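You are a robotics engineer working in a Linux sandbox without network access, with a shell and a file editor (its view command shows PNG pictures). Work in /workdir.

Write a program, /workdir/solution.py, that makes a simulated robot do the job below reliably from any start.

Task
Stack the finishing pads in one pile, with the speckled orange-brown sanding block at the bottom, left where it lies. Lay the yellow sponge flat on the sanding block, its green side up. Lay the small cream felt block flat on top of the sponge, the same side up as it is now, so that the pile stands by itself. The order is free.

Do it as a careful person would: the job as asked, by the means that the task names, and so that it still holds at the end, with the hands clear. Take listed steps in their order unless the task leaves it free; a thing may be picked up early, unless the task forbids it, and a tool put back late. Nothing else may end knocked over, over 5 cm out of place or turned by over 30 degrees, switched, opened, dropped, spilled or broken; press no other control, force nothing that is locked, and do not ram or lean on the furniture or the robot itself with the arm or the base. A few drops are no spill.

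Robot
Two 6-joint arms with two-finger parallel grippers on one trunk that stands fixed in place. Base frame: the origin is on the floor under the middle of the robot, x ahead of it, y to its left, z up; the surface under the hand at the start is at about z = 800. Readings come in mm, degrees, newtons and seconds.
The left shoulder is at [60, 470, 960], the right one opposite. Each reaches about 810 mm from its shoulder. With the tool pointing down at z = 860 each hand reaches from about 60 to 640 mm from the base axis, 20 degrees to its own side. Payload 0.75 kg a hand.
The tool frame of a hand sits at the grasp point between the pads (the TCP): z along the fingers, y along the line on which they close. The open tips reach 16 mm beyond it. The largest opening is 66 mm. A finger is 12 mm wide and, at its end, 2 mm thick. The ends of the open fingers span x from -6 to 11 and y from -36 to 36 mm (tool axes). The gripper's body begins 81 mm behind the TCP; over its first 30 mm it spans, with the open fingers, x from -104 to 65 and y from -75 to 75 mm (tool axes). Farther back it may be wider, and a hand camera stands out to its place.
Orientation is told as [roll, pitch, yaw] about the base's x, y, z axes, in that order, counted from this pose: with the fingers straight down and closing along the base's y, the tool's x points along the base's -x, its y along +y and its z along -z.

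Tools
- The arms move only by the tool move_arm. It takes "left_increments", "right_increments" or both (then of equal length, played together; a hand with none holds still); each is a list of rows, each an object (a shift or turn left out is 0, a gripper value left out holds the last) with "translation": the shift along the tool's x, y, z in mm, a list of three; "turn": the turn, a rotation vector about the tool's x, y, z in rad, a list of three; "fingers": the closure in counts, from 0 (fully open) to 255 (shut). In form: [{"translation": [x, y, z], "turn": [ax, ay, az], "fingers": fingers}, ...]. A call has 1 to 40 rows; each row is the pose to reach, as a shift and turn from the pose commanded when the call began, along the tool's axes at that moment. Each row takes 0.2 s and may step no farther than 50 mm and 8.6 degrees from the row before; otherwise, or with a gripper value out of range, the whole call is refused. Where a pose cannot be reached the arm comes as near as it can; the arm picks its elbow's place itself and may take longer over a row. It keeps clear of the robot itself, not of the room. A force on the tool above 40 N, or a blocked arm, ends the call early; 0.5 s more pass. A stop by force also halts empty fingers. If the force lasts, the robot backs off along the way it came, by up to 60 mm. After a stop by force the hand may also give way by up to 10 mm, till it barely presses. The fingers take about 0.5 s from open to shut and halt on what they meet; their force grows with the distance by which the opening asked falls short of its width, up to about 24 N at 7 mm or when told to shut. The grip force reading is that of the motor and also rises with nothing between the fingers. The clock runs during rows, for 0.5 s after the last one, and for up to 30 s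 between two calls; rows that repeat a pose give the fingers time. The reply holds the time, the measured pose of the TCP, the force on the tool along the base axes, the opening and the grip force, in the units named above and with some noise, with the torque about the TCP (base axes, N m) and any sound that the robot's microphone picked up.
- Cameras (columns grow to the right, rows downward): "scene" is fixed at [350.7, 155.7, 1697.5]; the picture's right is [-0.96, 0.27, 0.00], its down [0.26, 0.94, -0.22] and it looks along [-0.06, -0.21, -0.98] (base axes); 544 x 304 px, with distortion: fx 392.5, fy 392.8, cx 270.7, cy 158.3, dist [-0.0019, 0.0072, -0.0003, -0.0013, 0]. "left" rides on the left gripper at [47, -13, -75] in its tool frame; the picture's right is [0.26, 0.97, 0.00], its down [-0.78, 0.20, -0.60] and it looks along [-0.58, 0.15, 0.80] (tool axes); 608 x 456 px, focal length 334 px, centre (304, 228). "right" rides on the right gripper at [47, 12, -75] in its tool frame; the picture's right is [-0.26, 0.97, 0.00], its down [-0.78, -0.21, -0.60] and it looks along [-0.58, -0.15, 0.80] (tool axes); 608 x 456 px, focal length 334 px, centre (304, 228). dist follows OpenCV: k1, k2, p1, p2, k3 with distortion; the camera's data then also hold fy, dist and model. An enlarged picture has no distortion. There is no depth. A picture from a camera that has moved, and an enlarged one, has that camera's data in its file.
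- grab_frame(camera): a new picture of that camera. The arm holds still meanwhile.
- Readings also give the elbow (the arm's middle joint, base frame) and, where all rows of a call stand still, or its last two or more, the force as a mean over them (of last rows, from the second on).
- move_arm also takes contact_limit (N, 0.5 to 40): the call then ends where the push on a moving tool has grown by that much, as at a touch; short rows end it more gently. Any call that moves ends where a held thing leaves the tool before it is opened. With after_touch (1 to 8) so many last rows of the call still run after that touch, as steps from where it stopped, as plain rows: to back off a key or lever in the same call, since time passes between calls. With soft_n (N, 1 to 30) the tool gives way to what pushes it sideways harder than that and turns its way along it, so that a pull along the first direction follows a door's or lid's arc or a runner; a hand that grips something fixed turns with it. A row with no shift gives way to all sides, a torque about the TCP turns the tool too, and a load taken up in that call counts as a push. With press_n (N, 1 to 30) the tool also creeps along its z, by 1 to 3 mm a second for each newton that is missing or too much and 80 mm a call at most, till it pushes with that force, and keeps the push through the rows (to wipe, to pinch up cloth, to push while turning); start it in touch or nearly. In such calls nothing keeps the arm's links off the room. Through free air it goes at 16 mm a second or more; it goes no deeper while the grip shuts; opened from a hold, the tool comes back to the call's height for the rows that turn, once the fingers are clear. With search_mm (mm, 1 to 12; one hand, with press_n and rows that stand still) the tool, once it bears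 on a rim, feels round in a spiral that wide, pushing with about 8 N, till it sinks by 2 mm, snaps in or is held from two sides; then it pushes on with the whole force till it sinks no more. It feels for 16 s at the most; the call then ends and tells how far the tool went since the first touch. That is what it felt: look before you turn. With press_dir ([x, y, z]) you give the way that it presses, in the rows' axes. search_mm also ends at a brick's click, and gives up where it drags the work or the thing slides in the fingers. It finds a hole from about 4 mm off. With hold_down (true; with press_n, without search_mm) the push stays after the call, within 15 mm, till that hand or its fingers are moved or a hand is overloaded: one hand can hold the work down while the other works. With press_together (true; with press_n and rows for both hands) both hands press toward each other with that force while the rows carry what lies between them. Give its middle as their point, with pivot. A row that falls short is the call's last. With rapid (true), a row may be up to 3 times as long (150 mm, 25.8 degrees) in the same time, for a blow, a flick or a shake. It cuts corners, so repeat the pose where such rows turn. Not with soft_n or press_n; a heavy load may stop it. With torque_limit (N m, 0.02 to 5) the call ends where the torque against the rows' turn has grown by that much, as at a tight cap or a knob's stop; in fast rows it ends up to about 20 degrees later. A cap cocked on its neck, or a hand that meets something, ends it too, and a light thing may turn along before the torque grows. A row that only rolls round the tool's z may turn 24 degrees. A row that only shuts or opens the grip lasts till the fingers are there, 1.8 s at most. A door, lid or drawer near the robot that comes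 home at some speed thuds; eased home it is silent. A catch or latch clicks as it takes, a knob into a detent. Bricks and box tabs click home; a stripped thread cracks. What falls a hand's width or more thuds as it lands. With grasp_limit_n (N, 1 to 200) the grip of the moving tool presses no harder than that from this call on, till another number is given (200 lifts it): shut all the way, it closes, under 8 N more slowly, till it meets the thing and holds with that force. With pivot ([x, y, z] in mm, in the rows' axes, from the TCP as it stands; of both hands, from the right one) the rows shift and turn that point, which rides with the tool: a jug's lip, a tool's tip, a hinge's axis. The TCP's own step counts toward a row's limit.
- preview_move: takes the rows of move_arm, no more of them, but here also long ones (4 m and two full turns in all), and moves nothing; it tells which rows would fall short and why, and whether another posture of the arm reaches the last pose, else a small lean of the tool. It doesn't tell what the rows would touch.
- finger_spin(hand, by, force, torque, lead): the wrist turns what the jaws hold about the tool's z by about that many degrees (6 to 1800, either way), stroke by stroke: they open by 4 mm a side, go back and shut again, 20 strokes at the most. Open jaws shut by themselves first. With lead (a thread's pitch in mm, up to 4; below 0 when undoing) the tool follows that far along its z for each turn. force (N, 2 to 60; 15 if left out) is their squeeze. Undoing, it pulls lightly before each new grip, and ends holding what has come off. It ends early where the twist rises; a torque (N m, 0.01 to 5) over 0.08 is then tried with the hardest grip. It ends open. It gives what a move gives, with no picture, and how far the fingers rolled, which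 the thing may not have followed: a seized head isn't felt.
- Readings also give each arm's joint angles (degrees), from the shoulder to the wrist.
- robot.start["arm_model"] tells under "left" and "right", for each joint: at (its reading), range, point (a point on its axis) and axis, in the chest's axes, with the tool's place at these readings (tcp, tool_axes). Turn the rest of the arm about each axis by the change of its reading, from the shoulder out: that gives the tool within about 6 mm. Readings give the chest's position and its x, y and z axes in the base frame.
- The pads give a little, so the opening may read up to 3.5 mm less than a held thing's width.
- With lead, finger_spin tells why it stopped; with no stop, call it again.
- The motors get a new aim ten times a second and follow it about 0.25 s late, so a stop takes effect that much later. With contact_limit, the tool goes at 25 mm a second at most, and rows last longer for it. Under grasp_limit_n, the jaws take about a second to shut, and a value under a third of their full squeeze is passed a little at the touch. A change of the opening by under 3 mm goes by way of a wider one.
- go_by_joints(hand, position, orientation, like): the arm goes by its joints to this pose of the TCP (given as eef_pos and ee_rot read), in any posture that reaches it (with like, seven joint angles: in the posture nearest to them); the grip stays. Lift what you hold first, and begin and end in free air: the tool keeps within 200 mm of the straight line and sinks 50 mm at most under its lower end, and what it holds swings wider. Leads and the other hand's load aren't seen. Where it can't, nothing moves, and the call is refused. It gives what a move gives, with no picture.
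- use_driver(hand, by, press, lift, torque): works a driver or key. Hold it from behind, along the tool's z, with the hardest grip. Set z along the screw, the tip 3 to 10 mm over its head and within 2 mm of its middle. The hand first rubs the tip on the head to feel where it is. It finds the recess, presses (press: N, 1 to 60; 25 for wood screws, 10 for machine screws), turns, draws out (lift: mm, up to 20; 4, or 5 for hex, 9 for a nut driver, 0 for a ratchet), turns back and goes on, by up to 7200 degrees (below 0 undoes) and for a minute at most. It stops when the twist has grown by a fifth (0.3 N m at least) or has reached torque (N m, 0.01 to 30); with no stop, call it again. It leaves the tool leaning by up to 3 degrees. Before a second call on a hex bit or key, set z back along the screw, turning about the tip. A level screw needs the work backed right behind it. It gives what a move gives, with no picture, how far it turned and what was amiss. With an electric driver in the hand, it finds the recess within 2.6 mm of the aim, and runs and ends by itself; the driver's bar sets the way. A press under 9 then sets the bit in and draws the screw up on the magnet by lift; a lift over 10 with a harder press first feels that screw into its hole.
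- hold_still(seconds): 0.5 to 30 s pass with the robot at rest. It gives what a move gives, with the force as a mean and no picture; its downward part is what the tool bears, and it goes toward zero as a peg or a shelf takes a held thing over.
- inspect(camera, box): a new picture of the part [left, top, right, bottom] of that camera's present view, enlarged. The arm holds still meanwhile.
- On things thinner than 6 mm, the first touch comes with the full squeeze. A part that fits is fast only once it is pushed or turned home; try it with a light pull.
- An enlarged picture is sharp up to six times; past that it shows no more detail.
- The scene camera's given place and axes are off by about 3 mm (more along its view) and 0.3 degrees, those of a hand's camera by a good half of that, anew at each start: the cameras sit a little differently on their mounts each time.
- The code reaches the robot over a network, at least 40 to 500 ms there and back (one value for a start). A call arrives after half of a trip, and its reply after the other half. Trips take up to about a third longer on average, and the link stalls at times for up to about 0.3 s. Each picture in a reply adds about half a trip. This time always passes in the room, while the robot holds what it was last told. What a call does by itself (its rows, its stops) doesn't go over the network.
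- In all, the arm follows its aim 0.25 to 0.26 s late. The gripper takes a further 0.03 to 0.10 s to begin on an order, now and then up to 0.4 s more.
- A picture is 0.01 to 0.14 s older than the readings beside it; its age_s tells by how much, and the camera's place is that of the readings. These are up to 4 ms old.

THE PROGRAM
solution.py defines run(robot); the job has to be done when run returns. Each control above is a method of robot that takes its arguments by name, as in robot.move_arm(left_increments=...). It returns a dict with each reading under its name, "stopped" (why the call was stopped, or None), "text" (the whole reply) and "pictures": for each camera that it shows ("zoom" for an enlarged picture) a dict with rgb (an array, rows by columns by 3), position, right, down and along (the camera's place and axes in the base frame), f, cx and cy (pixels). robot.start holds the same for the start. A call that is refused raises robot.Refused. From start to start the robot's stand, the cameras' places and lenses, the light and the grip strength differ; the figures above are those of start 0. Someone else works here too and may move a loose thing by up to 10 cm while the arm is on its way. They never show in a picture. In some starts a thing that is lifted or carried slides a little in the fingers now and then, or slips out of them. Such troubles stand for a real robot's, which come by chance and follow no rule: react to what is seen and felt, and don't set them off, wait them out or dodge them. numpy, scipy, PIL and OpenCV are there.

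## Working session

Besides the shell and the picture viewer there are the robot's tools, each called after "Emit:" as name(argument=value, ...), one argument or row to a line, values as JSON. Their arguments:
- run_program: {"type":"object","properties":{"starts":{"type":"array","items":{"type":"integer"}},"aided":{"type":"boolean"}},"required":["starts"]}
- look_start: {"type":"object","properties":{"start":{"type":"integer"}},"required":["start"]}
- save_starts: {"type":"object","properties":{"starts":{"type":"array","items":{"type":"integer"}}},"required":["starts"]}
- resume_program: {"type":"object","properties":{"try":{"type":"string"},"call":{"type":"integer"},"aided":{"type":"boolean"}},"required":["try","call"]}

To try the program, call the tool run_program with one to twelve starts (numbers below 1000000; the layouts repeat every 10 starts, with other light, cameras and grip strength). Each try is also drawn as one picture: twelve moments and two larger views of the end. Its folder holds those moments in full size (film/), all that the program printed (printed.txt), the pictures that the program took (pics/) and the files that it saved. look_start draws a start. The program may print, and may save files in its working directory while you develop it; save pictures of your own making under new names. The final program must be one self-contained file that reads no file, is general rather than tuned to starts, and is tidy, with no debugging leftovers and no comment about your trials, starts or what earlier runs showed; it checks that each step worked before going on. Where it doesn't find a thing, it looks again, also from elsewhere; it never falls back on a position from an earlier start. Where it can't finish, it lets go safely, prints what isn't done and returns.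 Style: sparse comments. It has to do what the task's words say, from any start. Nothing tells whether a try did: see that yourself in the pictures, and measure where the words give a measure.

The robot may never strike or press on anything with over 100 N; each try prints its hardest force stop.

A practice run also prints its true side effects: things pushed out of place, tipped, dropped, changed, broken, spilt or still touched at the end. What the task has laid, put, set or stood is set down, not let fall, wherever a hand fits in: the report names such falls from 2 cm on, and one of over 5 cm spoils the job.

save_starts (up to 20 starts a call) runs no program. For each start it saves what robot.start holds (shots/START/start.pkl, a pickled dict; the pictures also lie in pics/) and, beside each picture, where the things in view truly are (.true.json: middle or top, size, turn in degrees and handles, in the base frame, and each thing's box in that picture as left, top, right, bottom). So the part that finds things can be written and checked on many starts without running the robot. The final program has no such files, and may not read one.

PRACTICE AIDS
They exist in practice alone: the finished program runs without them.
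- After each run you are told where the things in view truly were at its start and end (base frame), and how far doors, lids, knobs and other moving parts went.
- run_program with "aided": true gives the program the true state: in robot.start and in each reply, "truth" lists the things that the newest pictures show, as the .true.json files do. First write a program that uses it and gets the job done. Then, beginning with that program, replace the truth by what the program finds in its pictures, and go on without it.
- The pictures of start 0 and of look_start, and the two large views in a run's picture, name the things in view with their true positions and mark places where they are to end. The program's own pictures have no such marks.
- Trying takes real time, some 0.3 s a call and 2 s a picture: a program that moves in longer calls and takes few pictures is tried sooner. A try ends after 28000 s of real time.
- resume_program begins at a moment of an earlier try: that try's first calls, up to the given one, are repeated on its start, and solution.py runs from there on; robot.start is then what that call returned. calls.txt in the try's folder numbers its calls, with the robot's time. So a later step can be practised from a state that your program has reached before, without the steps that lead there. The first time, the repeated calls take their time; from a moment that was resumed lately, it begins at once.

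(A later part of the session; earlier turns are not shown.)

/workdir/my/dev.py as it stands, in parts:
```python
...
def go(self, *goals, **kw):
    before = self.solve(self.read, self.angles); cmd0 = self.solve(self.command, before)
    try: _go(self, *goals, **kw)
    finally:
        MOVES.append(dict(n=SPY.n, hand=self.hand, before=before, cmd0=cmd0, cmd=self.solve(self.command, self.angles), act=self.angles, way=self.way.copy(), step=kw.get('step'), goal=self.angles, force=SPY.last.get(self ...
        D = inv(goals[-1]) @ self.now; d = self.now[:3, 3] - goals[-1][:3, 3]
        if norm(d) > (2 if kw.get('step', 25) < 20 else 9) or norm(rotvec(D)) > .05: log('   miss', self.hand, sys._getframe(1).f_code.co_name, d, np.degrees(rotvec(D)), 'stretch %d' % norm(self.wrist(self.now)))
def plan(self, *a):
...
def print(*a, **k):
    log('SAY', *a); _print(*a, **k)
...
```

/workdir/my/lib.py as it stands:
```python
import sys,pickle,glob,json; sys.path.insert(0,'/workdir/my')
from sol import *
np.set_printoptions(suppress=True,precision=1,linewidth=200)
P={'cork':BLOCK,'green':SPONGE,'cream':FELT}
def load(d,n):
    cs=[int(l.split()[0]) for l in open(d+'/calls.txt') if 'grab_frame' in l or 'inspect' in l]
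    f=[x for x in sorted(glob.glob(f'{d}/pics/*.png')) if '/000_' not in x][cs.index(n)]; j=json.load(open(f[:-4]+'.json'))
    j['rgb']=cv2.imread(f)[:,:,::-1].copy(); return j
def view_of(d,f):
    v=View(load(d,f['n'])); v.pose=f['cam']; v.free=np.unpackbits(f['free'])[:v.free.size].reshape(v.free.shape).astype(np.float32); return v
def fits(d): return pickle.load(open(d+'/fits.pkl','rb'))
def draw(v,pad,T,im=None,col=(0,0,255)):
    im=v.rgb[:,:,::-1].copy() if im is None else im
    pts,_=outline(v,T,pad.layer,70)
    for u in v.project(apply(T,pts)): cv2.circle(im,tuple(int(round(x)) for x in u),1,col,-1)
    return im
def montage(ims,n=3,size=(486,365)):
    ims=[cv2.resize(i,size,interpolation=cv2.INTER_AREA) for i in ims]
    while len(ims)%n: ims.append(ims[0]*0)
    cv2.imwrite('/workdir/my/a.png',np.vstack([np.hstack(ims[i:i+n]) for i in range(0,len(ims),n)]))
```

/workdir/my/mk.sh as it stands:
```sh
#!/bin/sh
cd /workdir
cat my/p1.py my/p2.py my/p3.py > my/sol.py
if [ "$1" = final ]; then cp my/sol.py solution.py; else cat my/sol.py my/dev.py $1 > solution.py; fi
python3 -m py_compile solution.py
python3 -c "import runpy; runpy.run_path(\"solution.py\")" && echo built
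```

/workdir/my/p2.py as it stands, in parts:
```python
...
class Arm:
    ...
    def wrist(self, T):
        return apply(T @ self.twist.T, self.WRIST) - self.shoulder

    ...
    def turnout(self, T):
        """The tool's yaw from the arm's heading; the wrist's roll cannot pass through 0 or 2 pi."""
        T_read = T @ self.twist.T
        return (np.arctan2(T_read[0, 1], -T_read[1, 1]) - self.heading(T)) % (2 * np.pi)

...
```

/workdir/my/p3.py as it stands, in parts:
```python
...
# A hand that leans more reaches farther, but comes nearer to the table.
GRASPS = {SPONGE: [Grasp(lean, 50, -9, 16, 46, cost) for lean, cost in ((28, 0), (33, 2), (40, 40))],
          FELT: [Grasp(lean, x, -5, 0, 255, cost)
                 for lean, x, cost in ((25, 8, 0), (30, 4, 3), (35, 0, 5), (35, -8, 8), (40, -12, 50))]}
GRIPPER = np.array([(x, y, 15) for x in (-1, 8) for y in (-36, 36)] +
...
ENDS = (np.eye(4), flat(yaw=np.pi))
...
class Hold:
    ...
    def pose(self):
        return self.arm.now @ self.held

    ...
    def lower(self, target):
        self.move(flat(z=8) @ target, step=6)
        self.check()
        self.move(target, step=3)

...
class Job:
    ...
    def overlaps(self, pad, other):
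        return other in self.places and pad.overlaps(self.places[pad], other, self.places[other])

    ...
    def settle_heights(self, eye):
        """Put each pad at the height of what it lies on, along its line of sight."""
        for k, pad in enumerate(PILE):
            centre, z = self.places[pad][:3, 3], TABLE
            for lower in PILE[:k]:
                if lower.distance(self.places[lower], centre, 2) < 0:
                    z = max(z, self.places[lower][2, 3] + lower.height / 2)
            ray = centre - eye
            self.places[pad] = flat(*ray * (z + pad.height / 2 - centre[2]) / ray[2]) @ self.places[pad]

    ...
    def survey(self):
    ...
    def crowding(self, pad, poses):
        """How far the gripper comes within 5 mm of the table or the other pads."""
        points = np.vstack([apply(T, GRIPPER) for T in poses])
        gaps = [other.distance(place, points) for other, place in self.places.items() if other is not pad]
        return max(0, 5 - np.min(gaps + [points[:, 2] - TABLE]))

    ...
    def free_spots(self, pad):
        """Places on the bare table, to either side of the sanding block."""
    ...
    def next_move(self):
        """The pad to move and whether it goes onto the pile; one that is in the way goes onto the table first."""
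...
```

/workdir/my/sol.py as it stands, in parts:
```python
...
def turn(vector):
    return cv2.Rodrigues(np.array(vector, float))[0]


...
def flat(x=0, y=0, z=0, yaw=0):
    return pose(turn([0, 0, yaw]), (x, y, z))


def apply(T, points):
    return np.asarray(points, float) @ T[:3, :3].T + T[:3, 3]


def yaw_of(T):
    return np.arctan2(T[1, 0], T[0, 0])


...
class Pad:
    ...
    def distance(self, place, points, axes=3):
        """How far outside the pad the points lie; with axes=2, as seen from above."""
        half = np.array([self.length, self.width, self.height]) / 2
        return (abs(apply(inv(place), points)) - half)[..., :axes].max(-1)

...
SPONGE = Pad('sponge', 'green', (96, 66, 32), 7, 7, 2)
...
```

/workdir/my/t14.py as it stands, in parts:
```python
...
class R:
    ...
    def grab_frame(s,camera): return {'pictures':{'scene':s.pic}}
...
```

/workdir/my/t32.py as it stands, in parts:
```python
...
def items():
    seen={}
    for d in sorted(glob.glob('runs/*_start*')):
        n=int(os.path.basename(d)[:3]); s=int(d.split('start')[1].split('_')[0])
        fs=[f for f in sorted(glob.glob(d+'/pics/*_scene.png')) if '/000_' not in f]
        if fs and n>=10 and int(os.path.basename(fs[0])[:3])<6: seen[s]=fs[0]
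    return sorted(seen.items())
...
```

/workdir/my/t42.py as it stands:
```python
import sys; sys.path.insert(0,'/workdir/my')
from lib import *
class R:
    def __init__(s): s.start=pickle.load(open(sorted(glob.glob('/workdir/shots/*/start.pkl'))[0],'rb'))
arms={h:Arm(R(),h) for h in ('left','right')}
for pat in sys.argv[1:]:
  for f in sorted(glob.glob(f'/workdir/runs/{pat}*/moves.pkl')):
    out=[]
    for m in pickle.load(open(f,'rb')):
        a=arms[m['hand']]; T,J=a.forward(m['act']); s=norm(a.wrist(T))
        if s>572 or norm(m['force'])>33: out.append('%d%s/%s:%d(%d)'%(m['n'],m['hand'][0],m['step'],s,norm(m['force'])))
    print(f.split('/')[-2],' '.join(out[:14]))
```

Emit:
run_program(
  starts=[552377,121,115,110],
  aided=true,
)

```text
start 552377: the program ran to its end; ended at 101 s after 60 calls; force stops 0; side effects: none; picture: runs/033_start552377/film.png
truly, at the start (base frame, mm): sponge middle [485.0, -230.0, 816.0]; sanding block middle [485.0, -50.0, 815.0], turned -90.0 degrees; hard felt polishing block middle [485.0, 130.0, 811.0], turned -90.0 degrees; pine scrap middle [640.0, -330.0, 809.0], turned -20.0 degrees
truly, at the end (base frame, mm): sponge middle [487.0, -51.0, 846.0]; sanding block middle [485.0, -50.0, 815.0], turned -90.0 degrees; hard felt polishing block middle [487.0, -52.0, 873.0], turned -83.0 degrees; battery pack middle [575.0, -456.0, 826.0], turned -90.0 degrees; pine scrap middle [640.0, -330.0, 809.0], turned -20.0 degrees
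truly, parts that move: driver trigger slides from 0 (shut) to 8 (open) mm: -0 at the start, -0 to -0 on the way, -0 at the end; right long clamp screw handle turns from -3024 (shut) to 1080 (open) degrees: -0 at the start, -0 to -0 on the way, -0 at the end; right long clamp clutch tab turns from 0 (shut) to 9 (open) degrees: -0 at the start, -0 to -0 on the way, -0 at the end; left long clamp screw handle turns from -3888 (shut) to 216 (open) degrees: 0 at the start, 0 to 0 on the way, 0 at the end; right long clamp sliding jaw slides from 68 (shut) to 1000 (open) mm: 871.4 at the start, 871.4 to 871.4 on the way, 871.4 at the end; right long clamp swivel pad slides from -21 (shut) to 8 (open) mm: -0 at the start, -0 to -0 on the way, -0 at the end; left long clamp clutch tab turns from 0 (shut) to 9 (open) degrees: -0 at the start, -0 to -0 on the way, -0 at the end; left long clamp sliding jaw slides from 68 (shut) to 1000 (open) mm: 876.5 at the start, 876.5 to 876.5 on the way, 876.5 at the end
The pile stands.

start 121: the program ran to its end; ended at 109 s after 69 calls; force stops 0; side effects: none; picture: runs/033_start121/film.png
truly, at the start (base frame, mm): sponge middle [485.0, -230.0, 816.0]; sanding block middle [485.0, -50.0, 815.0], turned -90.0 degrees; hard felt polishing block middle [485.0, 130.0, 811.0], turned -90.0 degrees; battery pack middle [575.0, -456.0, 826.0], turned -90.0 degrees; pine scrap middle [640.0, -330.0, 809.0], turned -20.0 degrees; cordless driver middle [668.0, -460.0, 826.0], turned -90.0 degrees; driver trigger middle [674.0, -472.0, 826.0], slid to -0.0 (shut 0.0, open 8.0); left long clamp screw handle middle [701.0, 182.0, 852.0], turned to 0.0 degrees (shut -3888.0, open 216.0); right long clamp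 screw handle middle [706.0, -127.0, 852.0], turned to -0.0 degrees (shut -3024.0, open 1080.0); brass screw middle [605.0, -640.0, 850.0], turned to 0.0 degrees (shut -1800.0, open 2520.0); right long clamp clutch tab middle [750.0, -177.0, 853.0], turned to -0.0 degrees (shut 0.0, open 9.0); right long clamp sliding jaw middle [765.0, -192.0, 853.0], slid to 871.4 (shut 68.0, open 1000.0); left long clamp clutch tab middle [739.0, 217.0, 853.0], turned to -0.0 degrees (shut 0.0, open 9.0); driver chuck middle [715.0, -541.0, 826.0], turned to 0.0 degrees (shut 0.0, open 360.0)
truly, at the end (base frame, mm): sponge middle [485.0, -51.0, 846.0]; sanding block middle [485.0, -50.0, 815.0], turned -90.0 degrees; hard felt polishing block middle [485.0, -51.0, 873.0], turned -91.0 degrees
truly, parts that move: driver trigger slides from 0 (shut) to 8 (open) mm: -0 at the start, -0 to -0 on the way, -0 at the end; left long clamp screw handle turns from -3888 (shut) to 216 (open) degrees: 0 at the start, 0 to 0 on the way, 0 at the end; right long clamp screw handle turns from -3024 (shut) to 1080 (open) degrees: -0 at the start, -0 to -0 on the way, -0 at the end; brass screw turns from -1800 (shut) to 2520 (open) degrees: 0 at the start, 0 to 0 on the way, 0 at the end; right long clamp clutch tab turns from 0 (shut) to 9 (open) degrees: -0 at the start, -0 to -0 on the way, -0 at the end; right long clamp sliding jaw slides from 68 (shut) to 1000 (open) mm: 871.4 at the start, 871.4 to 871.4 on the way, 871.4 at the end; left long clamp clutch tab turns from 0 (shut) to 9 (open) degrees: -0 at the start, -0 to -0 on the way, -0 at the end; driver chuck turns from 0 (shut) to 360 (open) degrees: 0 at the start, 0 to 0 on the way, 0 at the end
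The pile stands.

start 115: the program ran to its end; ended at 125 s after 66 calls; force stops 0; side effects: none; picture: runs/033_start115/film.png
truly, at the start (base frame, mm): sponge middle [435.0, -230.0, 816.0]; sanding block middle [435.0, -50.0, 815.0], turned -90.0 degrees; hard felt polishing block middle [435.0, 130.0, 811.0], turned -90.0 degrees; battery pack middle [525.0, -456.0, 826.0], turned -90.0 degrees; pine scrap middle [590.0, -330.0, 809.0], turned -20.0 degrees; cordless driver middle [618.0, -460.0, 826.0], turned -90.0 degrees; driver trigger middle [624.0, -472.0, 826.0], slid to -0.0 (shut 0.0, open 8.0); driver chuck middle [665.0, -541.0, 826.0], turned to 0.0 degrees (shut 0.0, open 360.0); right long clamp screw handle middle [656.0, -127.0, 852.0], turned to -0.0 degrees (shut -3024.0, open 1080.0); right long clamp sliding jaw middle [715.0, -192.0, 853.0], slid to 871.4 (shut 68.0, open 1000.0); near cross clamp sliding jaw middle [779.0, -228.0, 837.0], slid to 458.2 (shut 68.0, open 1000.0); pine block with screws middle [555.0, -700.0, 819.0], turned -90.0 degrees; near cross clamp clutch tab middle [795.0, -243.0, 837.0], turned to -0.0 degrees (shut 0.0, open 9.0); left long clamp screw handle middle [651.0, 182.0, 852.0], turned to 0.0 degrees (shut -3888.0, open 216.0); right long clamp swivel pad middle [762.0, -135.0, 852.0], slid to -0.0 (shut -21.0, open 8.0)
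truly, at the end (base frame, mm): sponge middle [436.0, -50.0, 846.0]; sanding block middle [435.0, -50.0, 815.0], turned -90.0 degrees; hard felt polishing block middle [434.0, -51.0, 873.0], turned -91.0 degrees; left long clamp screw handle middle [651.0, 182.0, 852.0], turned to 0.0 degrees (shut -3888.0, open 216.0)
truly, parts that move: driver trigger slides from 0 (shut) to 8 (open) mm: -0 at the start, -0 to -0 on the way, -0 at the end; driver chuck turns from 0 (shut) to 360 (open) degrees: 0 at the start, 0 to 0 on the way, 0 at the end; right long clamp screw handle turns from -3024 (shut) to 1080 (open) degrees: -0 at the start, -0 to -0 on the way, -0 at the end; right long clamp sliding jaw slides from 68 (shut) to 1000 (open) mm: 871.4 at the start, 871.4 to 871.4 on the way, 871.4 at the end; near cross clamp sliding jaw slides from 68 (shut) to 1000 (open) mm: 458.2 at the start, 458.2 to 458.2 on the way, 458.2 at the end; near cross clamp clutch tab turns from 0 (shut) to 9 (open) degrees: -0 at the start, -0 to -0 on the way, -0 at the end; left long clamp screw handle turns from -3888 (shut) to 216 (open) degrees: 0 at the start, 0 to 0 on the way, 0 at the end; right long clamp swivel pad slides from -21 (shut) to 8 (open) mm: -0 at the start, -0 to -0 on the way, -0 at the end
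The pile stands.

start 110: the program ran to its end; ended at 108 s after 60 calls; force stops 0; side effects: none; picture: runs/033_start110/film.png
truly, at the start (base frame, mm): sponge middle [435.0, -180.0, 816.0]; sanding block middle [435.0, 0.0, 815.0], turned -90.0 degrees; hard felt polishing block middle [435.0, 180.0, 811.0], turned -90.0 degrees; left long clamp screw handle middle [651.0, 232.0, 852.0], turned to 0.0 degrees (shut -3888.0, open 216.0); pine scrap middle [590.0, -280.0, 809.0], turned -20.0 degrees; battery pack middle [525.0, -406.0, 826.0], turned -90.0 degrees; right long clamp screw handle middle [656.0, -77.0, 852.0], turned to -0.0 degrees (shut -3024.0, open 1080.0); left long clamp clutch tab middle [689.0, 267.0, 853.0], turned to -0.0 degrees (shut 0.0, open 9.0); right long clamp clutch tab middle [700.0, -127.0, 853.0], turned to -0.0 degrees (shut 0.0, open 9.0); left long clamp sliding jaw middle [704.0, 284.0, 853.0], slid to 876.5 (shut 68.0, open 1000.0); right long clamp sliding jaw middle [715.0, -141.0, 853.0], slid to 871.4 (shut 68.0, open 1000.0)
truly, at the end (base frame, mm): sponge middle [435.0, -1.0, 846.0]; sanding block middle [435.0, 0.0, 815.0], turned -90.0 degrees; hard felt polishing block middle [434.0, -3.0, 873.0], turned -91.0 degrees; pine scrap middle [590.0, -280.0, 809.0], turned -20.0 degrees; left long clamp screw handle middle [651.0, 232.0, 852.0], turned to 0.0 degrees (shut -3888.0, open 216.0); left long clamp clutch tab middle [689.0, 267.0, 853.0], turned to -0.0 degrees (shut 0.0, open 9.0)
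truly, parts that move: left long clamp screw handle turns from -3888 (shut) to 216 (open) degrees: 0 at the start, 0 to 0 on the way, 0 at the end; right long clamp screw handle turns from -3024 (shut) to 1080 (open) degrees: -0 at the start, -0 to -0 on the way, -0 at the end; left long clamp clutch tab turns from 0 (shut) to 9 (open) degrees: -0 at the start, -0 to -0 on the way, -0 at the end; right long clamp clutch tab turns from 0 (shut) to 9 (open) degrees: -0 at the start, -0 to -0 on the way, -0 at the end; left long clamp sliding jaw slides from 68 (shut) to 1000 (open) mm: 876.5 at the start, 876.5 to 876.5 on the way, 876.5 at the end; right long clamp sliding jaw slides from 68 (shut) to 1000 (open) mm: 871.4 at the start, 871.4 to 871.4 on the way, 871.4 at the end; right long clamp swivel pad slides from -21 (shut) to 8 (open) mm: -0 at the start, -0 to -0 on the way, -0 at the end; left long clamp swivel pad slides from -27 (shut) to 2 (open) mm: 0 at the start, 0 to 0 on the way, 0 at the end
The pile stands.
```

```bash
cd /workdir; python3 my/t42.py 033; for d in runs/033*; do echo $d; grep -E "plan|aim|miss|PILE|SAY|track|check_pile" $d/out.txt | cut -c1-170; done
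```

```text
033_start110 
033_start115 
033_start121 42l/26:572(26) 44l/26:574(24) 61l/6:572(30) 63l/3:574(30) 65l/4:574(8) 66l/8:581(7)
033_start552377 33l/26:573(31) 35l/26:575(22)
runs/033_start110
  3   9.9 plan right 40 50 [436.  -4. 846.] yaw 91 stretch 549
 16  33.5    miss right move [-2.2 -0.1 -2. ] [ 0.3 -0.4 -0. ] stretch 417
 20  38.1 track    green m1.00 s0.26 c1.00 at [ 435. -189.  840.] d [-4.7  1.  -1.5] [ 0.   0.1 -1. ] err [ 3. -3.  1.]
 22  42.3 track    green m0.97 s0.26 c1.00 at [438. -27. 863.] d [-0.2 -0.  -0.1] [ 0.   0.4 -0.1] err [ 2. -1.  4.]
 22  42.3 aim      cork  m1.00 s0.26 c1.00 at [438.  -0. 821.] d [-0.1  0.1 -0.2] [-0.   0.  -0.1] err [ 3. -0.  6.]
 24  44.9 track    green m1.00 s0.26 c1.00 at [438.   0. 861.] d [ 0.2 -0.  -0. ] [ 0.   0.2 -0.1] err [ 2. -1.  4.]
 25  47.1    miss right move [ 0.6 -1.2 -1.6] [-0.4 -0.3  0.2] stretch 537
 30  55.5 check_pile green m1.00 s1.00 c1.00 at [439.  -2. 848.] d [ 2.9 -3.1  1.9] [-0.6  0.3 -1. ] err [ 4. -1.  2.]
 30  55.5 check_pile cork  m1.00 s0.24 c0.00 at [438.  -3. 817.] d [-0.9  0.6  0. ] [-0.   0.   0.6] err [ 3. -3.  2.]
 30  55.5 check_pile cork  m1.00 s0.24 c0.00 at [438.  -3. 817.] d [-0.9  0.6  0. ] [-0.   0.   0.6] err [ 3. -3.  2.]
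 30  55.5 PILE green [ 0.6  0.9 31. ] tilt 0.0 true [ 0. -1. 31.]
 32  59.7 plan left 40 -12 [436.  -4. 873.] yaw -90 stretch 507
 41  77.4    miss left approach [-0.3 -2.2  1.3] [0.  0.2 0. ] stretch 393
 43  79.9    miss left approach [-2.2  1.  -0.7] [-0.2 -0.  -0.3] stretch 389
 49  86.5 track    cream m0.88 s0.67 c0.92 at [427. 179. 827.] d [ 0.3 -0.  -0.4] [ 0.2 -0.3  0.2] err [-8. -1. -6.]
 51  91.7 track    cream m0.88 s0.75 c0.94 at [404. -12. 887.] d [-1.  -0.1 -2.7] [0.4 2.5 0.3] err [-8. -4. -2.]
 51  91.7 aim      green m1.00 s0.40 c1.00 at [427.  -7. 842.] d [ 0.   0.7 -1.1] [-0.   0.1 -0.2] err [-8. -6. -4.]
 53  94.2 track    cream m0.83 s0.75 c0.93 at [426.  -6. 884.] d [-0.  0. -0.] [ 0.2 -0.2  0. ] err [-8. -4. -3.]
 56  99.2    miss left release [-1.1 -2.2  1.7] [-0.2  0.1 -0. ] stretch 492
 59 103.2 check_pile cream m0.99 s1.00 c1.00 at [426.  -8. 873.] d [  4.2 -10.1  -0.4] [-0.6  1.  -0.5] err [-8. -5. -0.]
 59 103.2 check_pile green m0.99 s0.59 c1.00 at [427.  -7. 844.] d [-0.  -0.9 -1.5] [0.5 0.4 0.1] err [-8. -6. -2.]
 59 103.2 check_pile green m0.99 s0.59 c1.00 at [427.  -7. 844.] d [ 0.   0.9 -1.5] [-0.5 -0.4  0.1] err [-8. -6. -2.]
 59 103.2 check_pile cork  m1.00 s0.24 c0.00 at [426.  -4. 813.] d [ 3.6 -1.   0. ] [ 0.  -0.   0.3] err [-9. -4. -2.]
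 59 103.2 check_pile cork  m1.00 s0.24 c0.00 at [426.  -4. 813.] d [ 2.7 -0.4  0. ] [ 0.  -0.   0.9] err [-9. -4. -2.]
 59 103.2 PILE green [-0.4 -2.6 31. ] tilt 0.0 true [ 0. -1. 31.]
 59 103.2 PILE cream [-1.2 -0.2 27. ] tilt 0.0 true [-1. -2. 27.]
 60 107.4 SAY The pile stands.
runs/033_start115
  3  10.0 plan right 40 50 [434. -55. 846.] yaw 90 stretch 513
 26  52.1 track    green m1.00 s0.31 c1.00 at [ 442. -234.  841.] d [-1.1  0.6 -6.5] [-0.5 -2.3  0.9] err [ 7. -1.  5.]
 27  56.5    miss right move [-2.3 -0.3 -0.9] [ 0.2 -0.3 -0.1] stretch 498
 28  56.5 track    green m0.96 s0.32 c1.00 at [439. -80. 864.] d [ 0.  -0.3 -0.2] [-0.1 -0.9 -0.2] err [ 6. -6.  5.]
 28  56.5 aim      cork  m1.00 s0.26 c1.00 at [442. -55. 821.] d [-0.6  0.3 -0.6] [-0.   0.1  0.1] err [ 7. -5.  6.]
 30  59.2 track    green m1.00 s0.32 c1.00 at [441. -55. 859.] d [ 0.2 -0.   0. ] [-0.1  0.  -0. ] err [ 6. -6.  4.]
 33  65.5    miss right release [-2.2 -0.5 -0.8] [-0.1 -0.  -0.2] stretch 524
 36  70.1 check_pile green m1.00 s1.00 c1.00 at [442. -54. 846.] d [ 0.5 -7.6 -0.2] [ 0.   1.1 -0.6] err [ 6. -4. -0.]
 36  70.1 check_pile cork  m0.94 s0.24 c0.00 at [441. -57. 815.] d [-2.1  1.1  0. ] [-0.   0.   0.2] err [ 6. -7. -0.]
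 36  70.1 check_pile cork  m0.94 s0.24 c0.00 at [441. -57. 815.] d [-2.1  1.1  0. ] [-0.   0.   0.2] err [ 6. -7. -0.]
 36  70.1 PILE green [ 1.1  2.1 31. ] tilt 0.0 true [ 1.  0. 31.]
 38  74.1 plan left 40 -12 [436. -53. 873.] yaw -90 stretch 540
 49  95.6    miss left approach [-0.9 -1.8  0.4] [-0.4 -0.2  0.1] stretch 419
 55 102.4 track    cream m0.96 s0.66 c0.98 at [439. 136. 834.] d [ 1.8 -0.1  0.8] [ 0.2 -0.9  0. ] err [4. 5. 3.]
 57 107.8 track    cream m0.85 s0.71 c1.00 at [415. -50. 895.] d [-0.6  0.1 -1.6] [0.2 3.  0.1] err [3. 5. 4.]
 57 107.8 aim      green m1.00 s0.41 c1.00 at [438. -47. 848.] d [ 0.4  1.6 -1.1] [-0.   0.1  0.3] err [2. 3. 2.]
 59 110.5 track    cream m0.84 s0.71 c0.99 at [438. -45. 890.] d [-0.  0. -0.] [ 0.2 -0.3  0.1] err [4. 4. 4.]
 60 112.8    miss left move [-0.  -1.6  2.1] [0.3 0.2 0. ] stretch 524
 65 119.8 check_pile cream m0.99 s1.00 c1.00 at [436. -47. 877.] d [-6.2 -0.   3.7] [-0.7  1.   0.1] err [2. 4. 4.]
 65 119.8 check_pile green m0.98 s0.59 c1.00 at [437. -47. 848.] d [-0.6 -1.5 -1.4] [ 0.6  0.7 -0.1] err [1. 3. 2.]
 65 119.8 check_pile green m0.98 s0.59 c1.00 at [437. -47. 848.] d [ 0.6  1.5 -1.4] [-0.6 -0.7 -0.1] err [1. 3. 2.]
 65 119.8 check_pile cork  m1.00 s0.24 c0.00 at [435. -45. 817.] d [ 4.  -0.6  0. ] [ 0.  -0.   0.4] err [0. 5. 2.]
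 65 119.8 check_pile cork  m1.00 s0.24 c0.00 at [435. -45. 817.] d [1.9 0.5 0. ] [ 0.  -0.   0.5] err [0. 5. 2.]
 65 119.8 PILE green [ 0.5 -1.9 31. ] tilt 0.0 true [ 1.  0. 31.]
 65 119.8 PILE cream [-1.8  0.3 27. ] tilt 0.0 true [-2. -1. 27.]
 66 124.6 SAY The pile stands.
runs/033_start121
  3   9.6 plan right 40 50 [479. -45. 846.] yaw 90 stretch 553
 29  49.5 track    green m0.98 s0.29 c1.00 at [ 483. -232.  835.] d [ 0.4  0.5 -2. ] [-0.2 -0.4 -0.1] err [-1. -1. -2.]
 30  53.2    miss right move [-1.  -1.4 -1.1] [ 0.2 -0.5 -0.1] stretch 529
 31  53.2 track    green m0.98 s0.29 c1.00 at [484. -77. 856.] d [-0.2  0.  -0.2] [-0.1 -0.  -0. ] err [-1. -1. -3.]
 31  53.2 aim      cork  m1.00 s0.27 c1.00 at [485. -51. 814.] d [-0.1  0.  -0.2] [-0.   0.   0.1] err [ 0. -1. -1.]
 33  55.3 track    green m1.00 s0.29 c1.00 at [485. -50. 852.] d [ 0.3 -0.   0. ] [-0.1  0.1 -0.1] err [-0. -0. -3.]
 34  57.0    miss right move [ 0.7 -1.3 -1.5] [-0.1 -0.1 -0. ] stretch 543
 37  62.7    miss right release [-1.2  0.9  2.2] [ 0.1  0.3 -0.3] stretch 557
 39  64.9 check_pile green m0.99 s0.96 c1.00 at [487. -50. 842.] d [-4.9 -7.9 -3.9] [-0.4  0.3 -0.1] err [ 2.  1. -4.]
 39  64.9 check_pile cork  m0.97 s0.23 c0.00 at [486. -51. 811.] d [-0.6  0.8  0. ] [-0.   0.  -0.1] err [ 1. -1. -4.]
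 39  64.9 check_pile cork  m0.97 s0.23 c0.00 at [486. -51. 811.] d [-0.6  0.8  0. ] [-0.   0.  -0.1] err [ 1. -1. -4.]
 39  64.9 PILE green [ 0.8  0.6 31. ] tilt 0.0 true [ 0. -1. 31.]
 41  68.4 plan left 40 -12 [480. -45. 873.] yaw -90 stretch 565
 50  83.7    miss left approach [-1.9 -0.  -1. ] [-0.6  0.4 -0.2] stretch 468
 52  85.5    miss left approach [-2.3 -0.8 -0.9] [-0.4 -0.1 -0.1] stretch 466
 58  91.1 track    cream m0.96 s0.69 c0.94 at [495. 136. 841.] d [ 1.3 -0.1  0.5] [ 0.3 -0.7  0.1] err [9. 5. 8.]
 60  95.5 track    cream m0.93 s0.69 c0.94 at [468. -50. 899.] d [-0.1  0.1  0.1] [ 0.2  0.2 -0. ] err [5. 6. 9.]
 60  95.5 aim      green m0.98 s0.40 c1.00 at [491. -46. 853.] d [0.7 0.9 0.6] [ 0.  -0.   0.1] err [6. 5. 7.]
 62  97.4 track    cream m0.95 s0.69 c0.93 at [491. -43. 896.] d [-0.  -0.  -0.1] [ 0.3 -0.3  0.1] err [5. 7. 9.]
 68 105.3 check_pile cream m1.00 s1.00 c1.00 at [491. -43. 880.] d [-1.2 11.7  7.3] [0.3 1.5 0.2] err [6. 8. 7.]
 68 105.3 check_pile green m0.73 s0.72 c1.00 at [492. -44. 852.] d [-1.5 -0.5 -1. ] [ 0.5 -0.8  0.3] err [7. 7. 6.]
 68 105.3 check_pile green m0.73 s0.72 c1.00 at [492. -44. 852.] d [ 1.5  0.5 -1. ] [-0.5  0.8  0.3] err [7. 7. 6.]
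 68 105.3 check_pile cork  m1.00 s0.25 c0.00 at [491. -42. 821.] d [2.  0.4 0. ] [-0.  -0.   0.3] err [6. 8. 6.]
 68 105.3 check_pile cork  m1.00 s0.25 c0.00 at [491. -42. 821.] d [1.4 1.3 0. ] [-0.  -0.   0.2] err [6. 8. 6.]
 68 105.3 PILE green [ 1.3 -1.4 31. ] tilt 0.0 true [ 0. -1. 31.]
 68 105.3 PILE cream [-0.7  1.9 27. ] tilt 0.0 true [ 0.  0. 27.]
 69 109.4 SAY The pile stands.
runs/033_start552377
  3   9.7 plan right 40 50 [484. -49. 846.] yaw 90 stretch 554
 20  35.7 track    green m1.00 s0.25 c1.00 at [ 480. -228.  833.] d [ 0.2  0.8 -1.6] [-0.  -0.1 -0.5] err [-5.  3. -7.]
 22  39.6 track    green m0.97 s0.26 c1.00 at [483. -75. 852.] d [-0.2 -0.  -0.1] [ 0. -0.  0.] err [-4.  1. -7.]
 22  39.6 aim      cork  m1.00 s0.29 c1.00 at [482. -48. 810.] d [ 0.4  0.5 -0.2] [-0.   0.   0.2] err [-3.  2. -5.]
 24  42.0 track    green m1.03 s0.25 c1.00 at [482. -48. 848.] d [ 0.3 -0.  -0. ] [-0.   0.2 -0. ] err [-4.  2. -7.]
 30  52.4 check_pile green m1.00 s1.00 c1.00 at [487. -47. 837.] d [ 1.6 -2.9 -8.9] [-0.9  0.8 -0.5] err [-0.  4. -9.]
 30  52.4 check_pile cork  m0.97 s0.24 c0.00 at [485. -49. 806.] d [-1.4  2.4  0. ] [-0.   0.   0.4] err [-0.  1. -9.]
 30  52.4 check_pile cork  m0.97 s0.24 c0.00 at [485. -49. 806.] d [-1.4  2.4  0. ] [-0.   0.   0.4] err [-0.  1. -9.]
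 30  52.4 PILE green [ 2.5  1.4 31. ] tilt 0.0 true [ 2. -1. 31.]
 32  56.1 plan left 40 -12 [486. -47. 873.] yaw -83 stretch 559
 49  81.3 track    cream m0.87 s0.77 c0.92 at [489. 130. 831.] d [-1.2 -0.1 -0.4] [0.2 0.4 0.3] err [ 1. -1. -1.]
 51  86.4 track    cream m0.92 s0.77 c0.94 at [468. -69. 899.] d [-0.2  0.1  0.1] [ 0.4 -0.4  0.2] err [-1. -8.  7.]
 51  86.4 aim      green m1.00 s0.36 c1.00 at [487. -59. 851.] d [-0.2  0.4  0.3] [ 0.   0.  -0.2] err [ 0. -8.  5.]
 53  88.5 track    cream m0.92 s0.77 c0.92 at [490. -60. 894.] d [-0.1 -0.1 -0.2] [ 0.1 -0.6  0. ] err [-0. -7.  6.]
 54  90.4    miss left move [-1.6  0.9 -4.2] [-0.4 -0.5  0.1] stretch 557
 56  92.9    miss left release [ 0.8 -1.2  4.3] [0.1 0.3 0.2] stretch 558
 59  96.6 check_pile cream m1.00 s1.00 c1.00 at [488. -57. 880.] d [9.9 0.6 6.8] [ 0.1  1.  -1.2] err [ 1. -5.  7.]
 59  96.6 check_pile green m0.94 s0.61 c1.00 at [488. -57. 850.] d [-0.7 -0.  -2.9] [-1.  -0.5  1.7] err [ 1. -6.  4.]
 59  96.6 check_pile green m0.94 s0.61 c1.00 at [488. -57. 850.] d [ 0.7 -0.  -2.8] [ 1.1  0.5 -6.2] err [ 1. -6.  4.]
 59  96.6 check_pile cork  m0.97 s0.25 c0.00 at [486. -54. 819.] d [ 3.4 -0.1  0. ] [ 0.  -0.  -0.5] err [ 1. -4.  4.]
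 59  96.6 check_pile cork  m0.94 s0.25 c0.00 at [486. -54. 819.] d [2.  2.3 0. ] [ 0.  -0.  -0.1] err [ 1. -4.  4.]
 59  96.6 PILE green [ 2.4 -2.  31. ] tilt 0.0 true [ 2. -1. 31.]
 59  96.6 PILE cream [ 0.5  1.  27. ] tilt 0.0 true [ 0. -1. 27.]
 60 101.2 SAY The pile stands.
```

```bash
cd /workdir; python3 - <<'E'
s=open('my/p3.py').read()
s=s.replace("((28, 0), (33, 2), (40, 40))","((28, 0), (33, 2), (40, 20))").replace("(35, -8, 8), (40, -12, 50))","(35, -8, 8), (38, -12, 14))")
open('my/p3.py','w').write(s)
E
my/mk.sh
```

```text
built
```

Emit:
resume_program(
  try="030_start552377",
  call=60,
  aided=true,
)

```text
start 552377: the program crashed; ended at 106 s after 0 calls; force stops 1, the hardest at 40 N; side effects: none; picture: runs/034_start552377/film.png
truly, at the start (base frame, mm): sponge middle [485.0, -230.0, 816.0]; sanding block middle [485.0, -50.0, 815.0], turned -90.0 degrees; hard felt polishing block middle [485.0, 130.0, 811.0], turned -90.0 degrees; pine scrap middle [640.0, -330.0, 809.0], turned -20.0 degrees
truly, at the end (base frame, mm): sponge middle [466.0, -13.0, 846.0]; sanding block middle [478.0, -47.0, 815.0], turned -86.0 degrees; hard felt polishing block middle [485.0, 130.0, 811.0], turned -90.0 degrees; battery pack middle [575.0, -456.0, 826.0], turned -90.0 degrees; pine scrap middle [640.0, -330.0, 809.0], turned -20.0 degrees
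truly, parts that move: driver trigger slides from 0 (shut) to 8 (open) mm: -0 at the start, -0 to -0 on the way, -0 at the end; right long clamp screw handle turns from -3024 (shut) to 1080 (open) degrees: -0 at the start, -0 to -0 on the way, -0 at the end; right long clamp clutch tab turns from 0 (shut) to 9 (open) degrees: -0 at the start, -0 to -0 on the way, -0 at the end; left long clamp screw handle turns from -3888 (shut) to 216 (open) degrees: 0 at the start, 0 to 0 on the way, 0 at the end; right long clamp sliding jaw slides from 68 (shut) to 1000 (open) mm: 871.4 at the start, 871.4 to 871.4 on the way, 871.4 at the end; right long clamp swivel pad slides from -21 (shut) to 8 (open) mm: -0 at the start, -0 to -0 on the way, -0 at the end; left long clamp clutch tab turns from 0 (shut) to 9 (open) degrees: -0 at the start, -0 to -0 on the way, -0 at the end; left long clamp sliding jaw slides from 68 (shut) to 1000 (open) mm: 876.5 at the start, 876.5 to 876.5 on the way, 876.5 at the end
Traceback (most recent call last):
  File "solution.py", line 989, in run
    try: _run(SPY)
         ~~~~^^^^^
  File "solution.py", line 927, in run
    job = Job(robot)
  File "solution.py", line 676, in __init__
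    self.arms = [Arm(robot, 'left'), Arm(robot, 'right')]
                 ~~~^^^^^^^^^^^^^^^
  File "solution.py", line 371, in __init__
    self.mount = inv(self.read) @ View(start['pictures'][hand]).pose
                                       ~~~~~~~~~~~~~~~~~^^^^^^
KeyError: 'left'
```

```bash
cd /workdir; cat > my/res.py <<'E'

_run2 = run
def run(robot):
    for h in ('left', 'right'):
        if h not in robot.start['pictures']:
            robot.start['pictures'][h] = robot.grab_frame(camera=h)['pictures'][h]
    for h in ('left', 'right'):
        pass
    _run2(robot)
E
my/mk.sh my/res.py
```

```text
built
```

Emit:
resume_program(
  try="030_start552377",
  call=60,
  aided=true,
)

```text
start 552377: the program ran to its end; ended at 259 s after 87 calls; force stops 0; side effects: none; picture: runs/035_start552377/film.png
truly, at the start (base frame, mm): sponge middle [485.0, -230.0, 816.0]; sanding block middle [485.0, -50.0, 815.0], turned -90.0 degrees; hard felt polishing block middle [485.0, 130.0, 811.0], turned -90.0 degrees; pine scrap middle [640.0, -330.0, 809.0], turned -20.0 degrees
truly, at the end (base frame, mm): sponge middle [479.0, -46.0, 846.0]; sanding block middle [478.0, -47.0, 815.0], turned -86.0 degrees; hard felt polishing block middle [478.0, -46.0, 873.0], turned -86.0 degrees; battery pack middle [575.0, -456.0, 826.0], turned -90.0 degrees; pine scrap middle [640.0, -330.0, 809.0], turned -20.0 degrees
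truly, parts that move: right long clamp screw handle turns from -3024 (shut) to 1080 (open) degrees: -0 at the start, -0 to -0 on the way, -0 at the end; right long clamp clutch tab turns from 0 (shut) to 9 (open) degrees: -0 at the start, -0 to -0 on the way, -0 at the end; right long clamp sliding jaw slides from 68 (shut) to 1000 (open) mm: 871.4 at the start, 871.4 to 871.4 on the way, 871.4 at the end; driver trigger slides from 0 (shut) to 8 (open) mm: -0 at the start, -0 to -0 on the way, -0 at the end
The pile stands.
```

```bash
cd /workdir; grep -E "plan|SAY|truth|PILE" runs/035_start552377/out.txt | cut -c1-150
```

```text
  1 105.7 plan right 40 50 [ 478. -226.  816.] yaw -90 stretch 525
 12 133.3       truth sponge [465.0, -11.0, 846.0]   [834, 859, 859, 834]
 14 136.2       truth sponge [465.0, -10.0, 869.0]   [857, 881, 881, 857]
 16 141.1       truth sponge [473.0, -229.0, 862.0]   [875, 873, 849, 851]
 17 143.6       truth sponge [473.0, -230.0, 825.0]   [839, 836, 812, 815]
 19 145.5       truth sponge [471.0, -228.0, 817.0]   [830, 829, 804, 807]
 25 161.6 plan right 33 50 [478. -46. 846.] yaw 92 stretch 562
 44 193.4       truth sponge [471.0, -229.0, 838.0]   [850, 826, 852, 850]
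 46 197.4       truth sponge [481.0, -72.0, 857.0]   [867, 845, 847, 869]
 48 199.7       truth sponge [480.0, -46.0, 854.0]   [864, 843, 845, 866]
 50 201.6       truth sponge [479.0, -46.0, 848.0]   [859, 836, 838, 860]
 51 203.4       truth sponge [479.0, -46.0, 846.0]   [859, 859, 859, 847]
 55 209.8 PILE green [ 1.2  3.3 31. ] tilt 0.0 true [ 1.  1. 31.]
 57 213.6 plan left 38 -12 [479. -43. 873.] yaw -88 stretch 565
 73 238.3       truth hard f [487.0, 131.0, 833.0] -90.0 0 []
 75 243.4       truth hard f [453.0, -54.0, 888.0] -86.0 1 []
 77 245.8       truth hard f [479.0, -46.0, 886.0] -86.0 1 []
 79 247.7       truth hard f [478.0, -46.0, 878.0] -86.0 1 []
 80 249.2       truth hard f [478.0, -46.0, 873.0] -86.0 0 []
 84 254.1 PILE green [ 0.1 -0.5 31. ] tilt 0.0 true [ 1.  1. 31.]
 84 254.1 PILE cream [-0.3  1.3 27. ] tilt 0.0 true [-1.  0. 27.]
 85 258.6 SAY The pile stands.
```

Emit:
resume_program(
  try="031_start552377",
  call=60,
  aided=true,
)

```text
start 552377: the program ran to its end; ended at 121 s after 7 calls; force stops 1, the hardest at 40 N; side effects: sponge doesn't lie flat; picture: runs/036_start552377/film.png
truly, at the start (base frame, mm): sponge middle [485.0, -230.0, 816.0]; sanding block middle [485.0, -50.0, 815.0], turned -90.0 degrees; hard felt polishing block middle [485.0, 130.0, 811.0], turned -90.0 degrees; pine scrap middle [640.0, -330.0, 809.0], turned -20.0 degrees
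truly, at the end (base frame, mm): sponge middle [472.0, 25.0, 837.0]; sanding block middle [484.0, -50.0, 815.0], turned -90.0 degrees; hard felt polishing block middle [485.0, 132.0, 811.0], turned -90.0 degrees; battery pack middle [575.0, -456.0, 826.0], turned -90.0 degrees; pine scrap middle [640.0, -330.0, 809.0], turned -20.0 degrees
truly, parts that move: driver trigger slides from 0 (shut) to 8 (open) mm: -0 at the start, -0 to -0 on the way, -0 at the end; right long clamp screw handle turns from -3024 (shut) to 1080 (open) degrees: -0 at the start, -0 to -0 on the way, -0 at the end; right long clamp clutch tab turns from 0 (shut) to 9 (open) degrees: -0 at the start, -0 to -0 on the way, -0 at the end; left long clamp screw handle turns from -3888 (shut) to 216 (open) degrees: 0 at the start, 0 to 0 on the way, 0 at the end; right long clamp sliding jaw slides from 68 (shut) to 1000 (open) mm: 871.4 at the start, 871.4 to 871.4 on the way, 871.4 at the end; right long clamp swivel pad slides from -21 (shut) to 8 (open) mm: -0 at the start, -0 to -0 on the way, -0 at the end; left long clamp clutch tab turns from 0 (shut) to 9 (open) degrees: -0 at the start, -0 to -0 on the way, -0 at the end; left long clamp sliding jaw slides from 68 (shut) to 1000 (open) mm: 876.5 at the start, 876.5 to 876.5 on the way, 876.5 at the end
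Trying again: the sponge is out of reach.
Trying again: the sponge is out of reach.
Trying again: the sponge is out of reach.
Trying again: the sponge is out of reach.
Not done: the sponge is not known to lie on the sanding block.
Not done: the felt block is not known to lie on the sponge.
```

```bash
cd /workdir; grep -vE "search +cream m0" runs/036_start552377/out.txt | cut -c1-170 | head -14; python3 - <<'E'
import sys; sys.path.insert(0,'/workdir/my')
from lib import *
f=sorted(glob.glob('/workdir/runs/036_start552377/pics/*scene.png'))[-1]
im=cv2.imread(f)[150:290,170:380]
cv2.imwrite('/workdir/my/a.png',cv2.resize(im,None,fx=4,fy=4,interpolation=cv2.INTER_CUBIC))
E
```

```text
  1 106.1 search   cream m1.00 s1.00 c1.00 at [485. 132. 811.] d [-1.8 -1.1 -0. ] [-0.   0.  -0.2] err [-0. -0. -0.]
  1 106.1 search   green m0.73 s1.00 c0.93 at [465.  26. 816.] d [-2.8  0.4 -0. ] [-0.  -0.   5.2] err [ -7.   1. -21.]
  1 106.1 search   cork  m1.00 s0.76 c1.00 at [484. -49. 815.] d [-0.8 -0.1  0. ] [-0.   0.  -0.6] err [-0.  1.  0.]
  1 106.1 SAY Trying again: the sponge is out of reach.
  2 106.1 search   cream m1.00 s1.00 c1.00 at [485. 132. 811.] d [-1.8 -1.1 -0. ] [-0.   0.  -0.2] err [-0. -0. -0.]
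  2 106.1 search   green m0.73 s1.00 c0.93 at [465.  26. 816.] d [-3.1  0.4 -0. ] [-0.  -0.   5.2] err [ -7.   1. -21.]
  2 106.1 search   cork  m1.00 s0.76 c1.00 at [484. -49. 815.] d [-0.8 -0.   0. ] [-0.   0.  -0.5] err [-0.  1.  0.]
  2 106.1 SAY Trying again: the sponge is out of reach.
  3 106.1 search   cream m1.00 s1.00 c1.00 at [485. 132. 811.] d [-1.8 -1.1 -0. ] [-0.   0.  -0.2] err [-0. -0. -0.]
  3 106.1 search   green m0.73 s1.00 c0.93 at [465.  26. 816.] d [-3.1  0.4 -0. ] [-0.  -0.   5.2] err [ -7.   1. -21.]
  3 106.1 search   cork  m1.00 s0.76 c1.00 at [484. -49. 815.] d [-0.8 -0.1  0. ] [-0.   0.  -0.6] err [-0.  1.  0.]
  3 106.1 SAY Trying again: the sponge is out of reach.
  4 106.1 search   cream m1.00 s1.00 c1.00 at [485. 132. 811.] d [-1.8 -1.1 -0. ] [-0.   0.  -0.2] err [-0. -0. -0.]
  4 106.1 search   green m0.73 s1.00 c0.93 at [465.  26. 816.] d [-3.1  0.4 -0. ] [-0.  -0.   5.2] err [ -7.   1. -21.]
```

View /workdir/my/a.png

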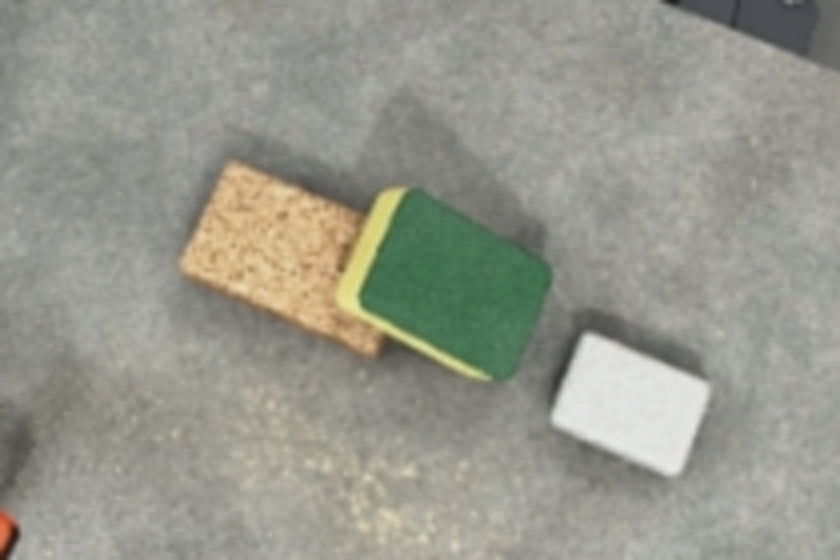

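```bash
cd /workdir; cat > my/t44.py <<'E'
import sys; sys.path.insert(0,'/workdir/my')
from lib import *
d='/workdir/runs/036_start552377'
f=sorted(glob.glob(d+'/pics/*scene.png'))[-1]; j=json.load(open(f[:-4]+'.json')); j['rgb']=cv2.imread(f)[:,:,::-1].copy()
class R:
    def __init__(s): s.start=pickle.load(open(sorted(glob.glob('/workdir/shots/*/start.pkl'))[0],'rb'))
    def grab_frame(s,camera): return {'pictures':{'scene':j}}
job=Job(R()); job.park_all_but=lambda a:None
job.survey()
for p,T in job.places.items(): print(p.name,T[:3,3],np.degrees(yaw_of(T)))
print(job.next_move()[0].name, job.next_move()[1])
spots=list(job.free_spots(SPONGE)); print(len(spots),sorted({tuple(s[:2,3].round()) for s in spots}))
def report(S):
  for arm in job.arms:
    for a in ENDS:
        for g in GRASPS[SPONGE]:
            src=S@a; st=norm(arm.wrist(flat(z=20)@src@g.down))
            if st<620: print(arm.hand,g.lean,'stretch %d'%st,'crowd %.1f'%job.crowding(SPONGE,[src@g.down,src@g.hold]),'turnout %d'%np.degrees(arm.turnout(src@g.down)))
report(job.places[SPONGE]); print('raised'); report(flat(z=20)@job.places[SPONGE])
print('true'); y=yaw_of(job.places[SPONGE]); T=flat(472,25,837,y); 
T=T@pose(turn([0,np.radians(27)*np.sign(T[1,0]),0])); print(apply(T,[(48,0,0),(-48,0,0)])); report(T)
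E
python3 my/t44.py
```

```text
felt block [484.6 131.7 811. ] 89.83693086059202
sponge [465.   25.5 816. ] 85.17093048240996
sanding block [483.6 -49.3 815. ] 89.35482909254642
sponge False
32 [(np.float64(444.0), np.float64(-299.0)), (np.float64(444.0), np.float64(-229.0)), (np.float64(444.0), np.float64(201.0)), (np.float64(484.0), np.float64(-299.0)), (np.float64(484.0), np.float64(-229.0)), (np.float64(484.0), np.float64(201.0))]
left 28 stretch 581 crowd 16.8 turnout 310
left 33 stretch 570 crowd 17.4 turnout 309
left 40 stretch 556 crowd 18.3 turnout 307
right 28 stretch 614 crowd 4.5 turnout 36
right 33 stretch 601 crowd 4.1 turnout 37
right 40 stretch 583 crowd 19.8 turnout 38
raised
left 28 stretch 583 crowd 7.5 turnout 310
left 33 stretch 572 crowd 7.5 turnout 309
left 40 stretch 557 crowd 7.5 turnout 307
right 28 stretch 617 crowd 0.0 turnout 36
right 33 stretch 603 crowd 0.0 turnout 37
right 40 stretch 584 crowd 0.2 turnout 38
true
[[475.6  67.6 815.2]
 [468.4 -17.6 858.8]]
left 28 stretch 577 crowd 5.5 turnout 128
left 33 stretch 589 crowd 5.5 turnout 129
left 40 stretch 605 crowd 5.5 turnout 131
left 28 stretch 538 crowd 4.2 turnout 303
left 33 stretch 532 crowd 15.9 turnout 302
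left 40 stretch 525 crowd 10.2 turnout 301
```

```bash
cd /workdir; python3 - <<'E'
s=open('my/p3.py').read()
s=s.replace('''        """Put each pad at the height of what it lies on, along its line of sight."""''','''        """Put each pad at the height of what it lies or leans on, along its line of sight."""''')
s=s.replace('''                if lower.distance(self.places[lower], centre, 2) < 0:
                    z = max(z, self.places[lower][2, 3] + lower.height / 2)
''','''                under = self.places[lower]
                if lower.distance(under, centre, 2) < 0:
                    z = max(z, under[2, 3] + lower.height / 2)
                elif pad.overlaps(self.places[pad], lower, under, -8):
                    z = max(z, under[2, 3] + 4)
''')
open('my/p3.py','w').write(s)
E
my/mk.sh my/res.py
```

```text
built
```

Emit:
resume_program(
  try="031_start552377",
  call=60,
  aided=true,
)

```text
start 552377: the program ran to its end; ended at 188 s after 37 calls; force stops 0; side effects: sponge doesn't lie flat; picture: runs/037_start552377/film.png
truly, at the start (base frame, mm): sponge middle [485.0, -230.0, 816.0]; sanding block middle [485.0, -50.0, 815.0], turned -90.0 degrees; hard felt polishing block middle [485.0, 130.0, 811.0], turned -90.0 degrees; pine scrap middle [640.0, -330.0, 809.0], turned -20.0 degrees
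truly, at the end (base frame, mm): sponge middle [472.0, 25.0, 837.0]; sanding block middle [484.0, -50.0, 815.0], turned -90.0 degrees; hard felt polishing block middle [485.0, 132.0, 811.0], turned -90.0 degrees; battery pack middle [575.0, -456.0, 826.0], turned -90.0 degrees; pine scrap middle [640.0, -330.0, 809.0], turned -20.0 degrees
truly, parts that move: right long clamp screw handle turns from -3024 (shut) to 1080 (open) degrees: -0 at the start, -0 to -0 on the way, -0 at the end; right long clamp clutch tab turns from 0 (shut) to 9 (open) degrees: -0 at the start, -0 to -0 on the way, -0 at the end; right long clamp sliding jaw slides from 68 (shut) to 1000 (open) mm: 871.4 at the start, 871.4 to 871.4 on the way, 871.4 at the end
Trying again: the sponge is out of reach.
Trying again: the sponge is out of reach.
Trying again: the sponge is out of reach.
Trying again: the sponge is out of reach.
Not done: the sponge is not known to lie on the sanding block.
Not done: the felt block is not known to lie on the sponge.
```

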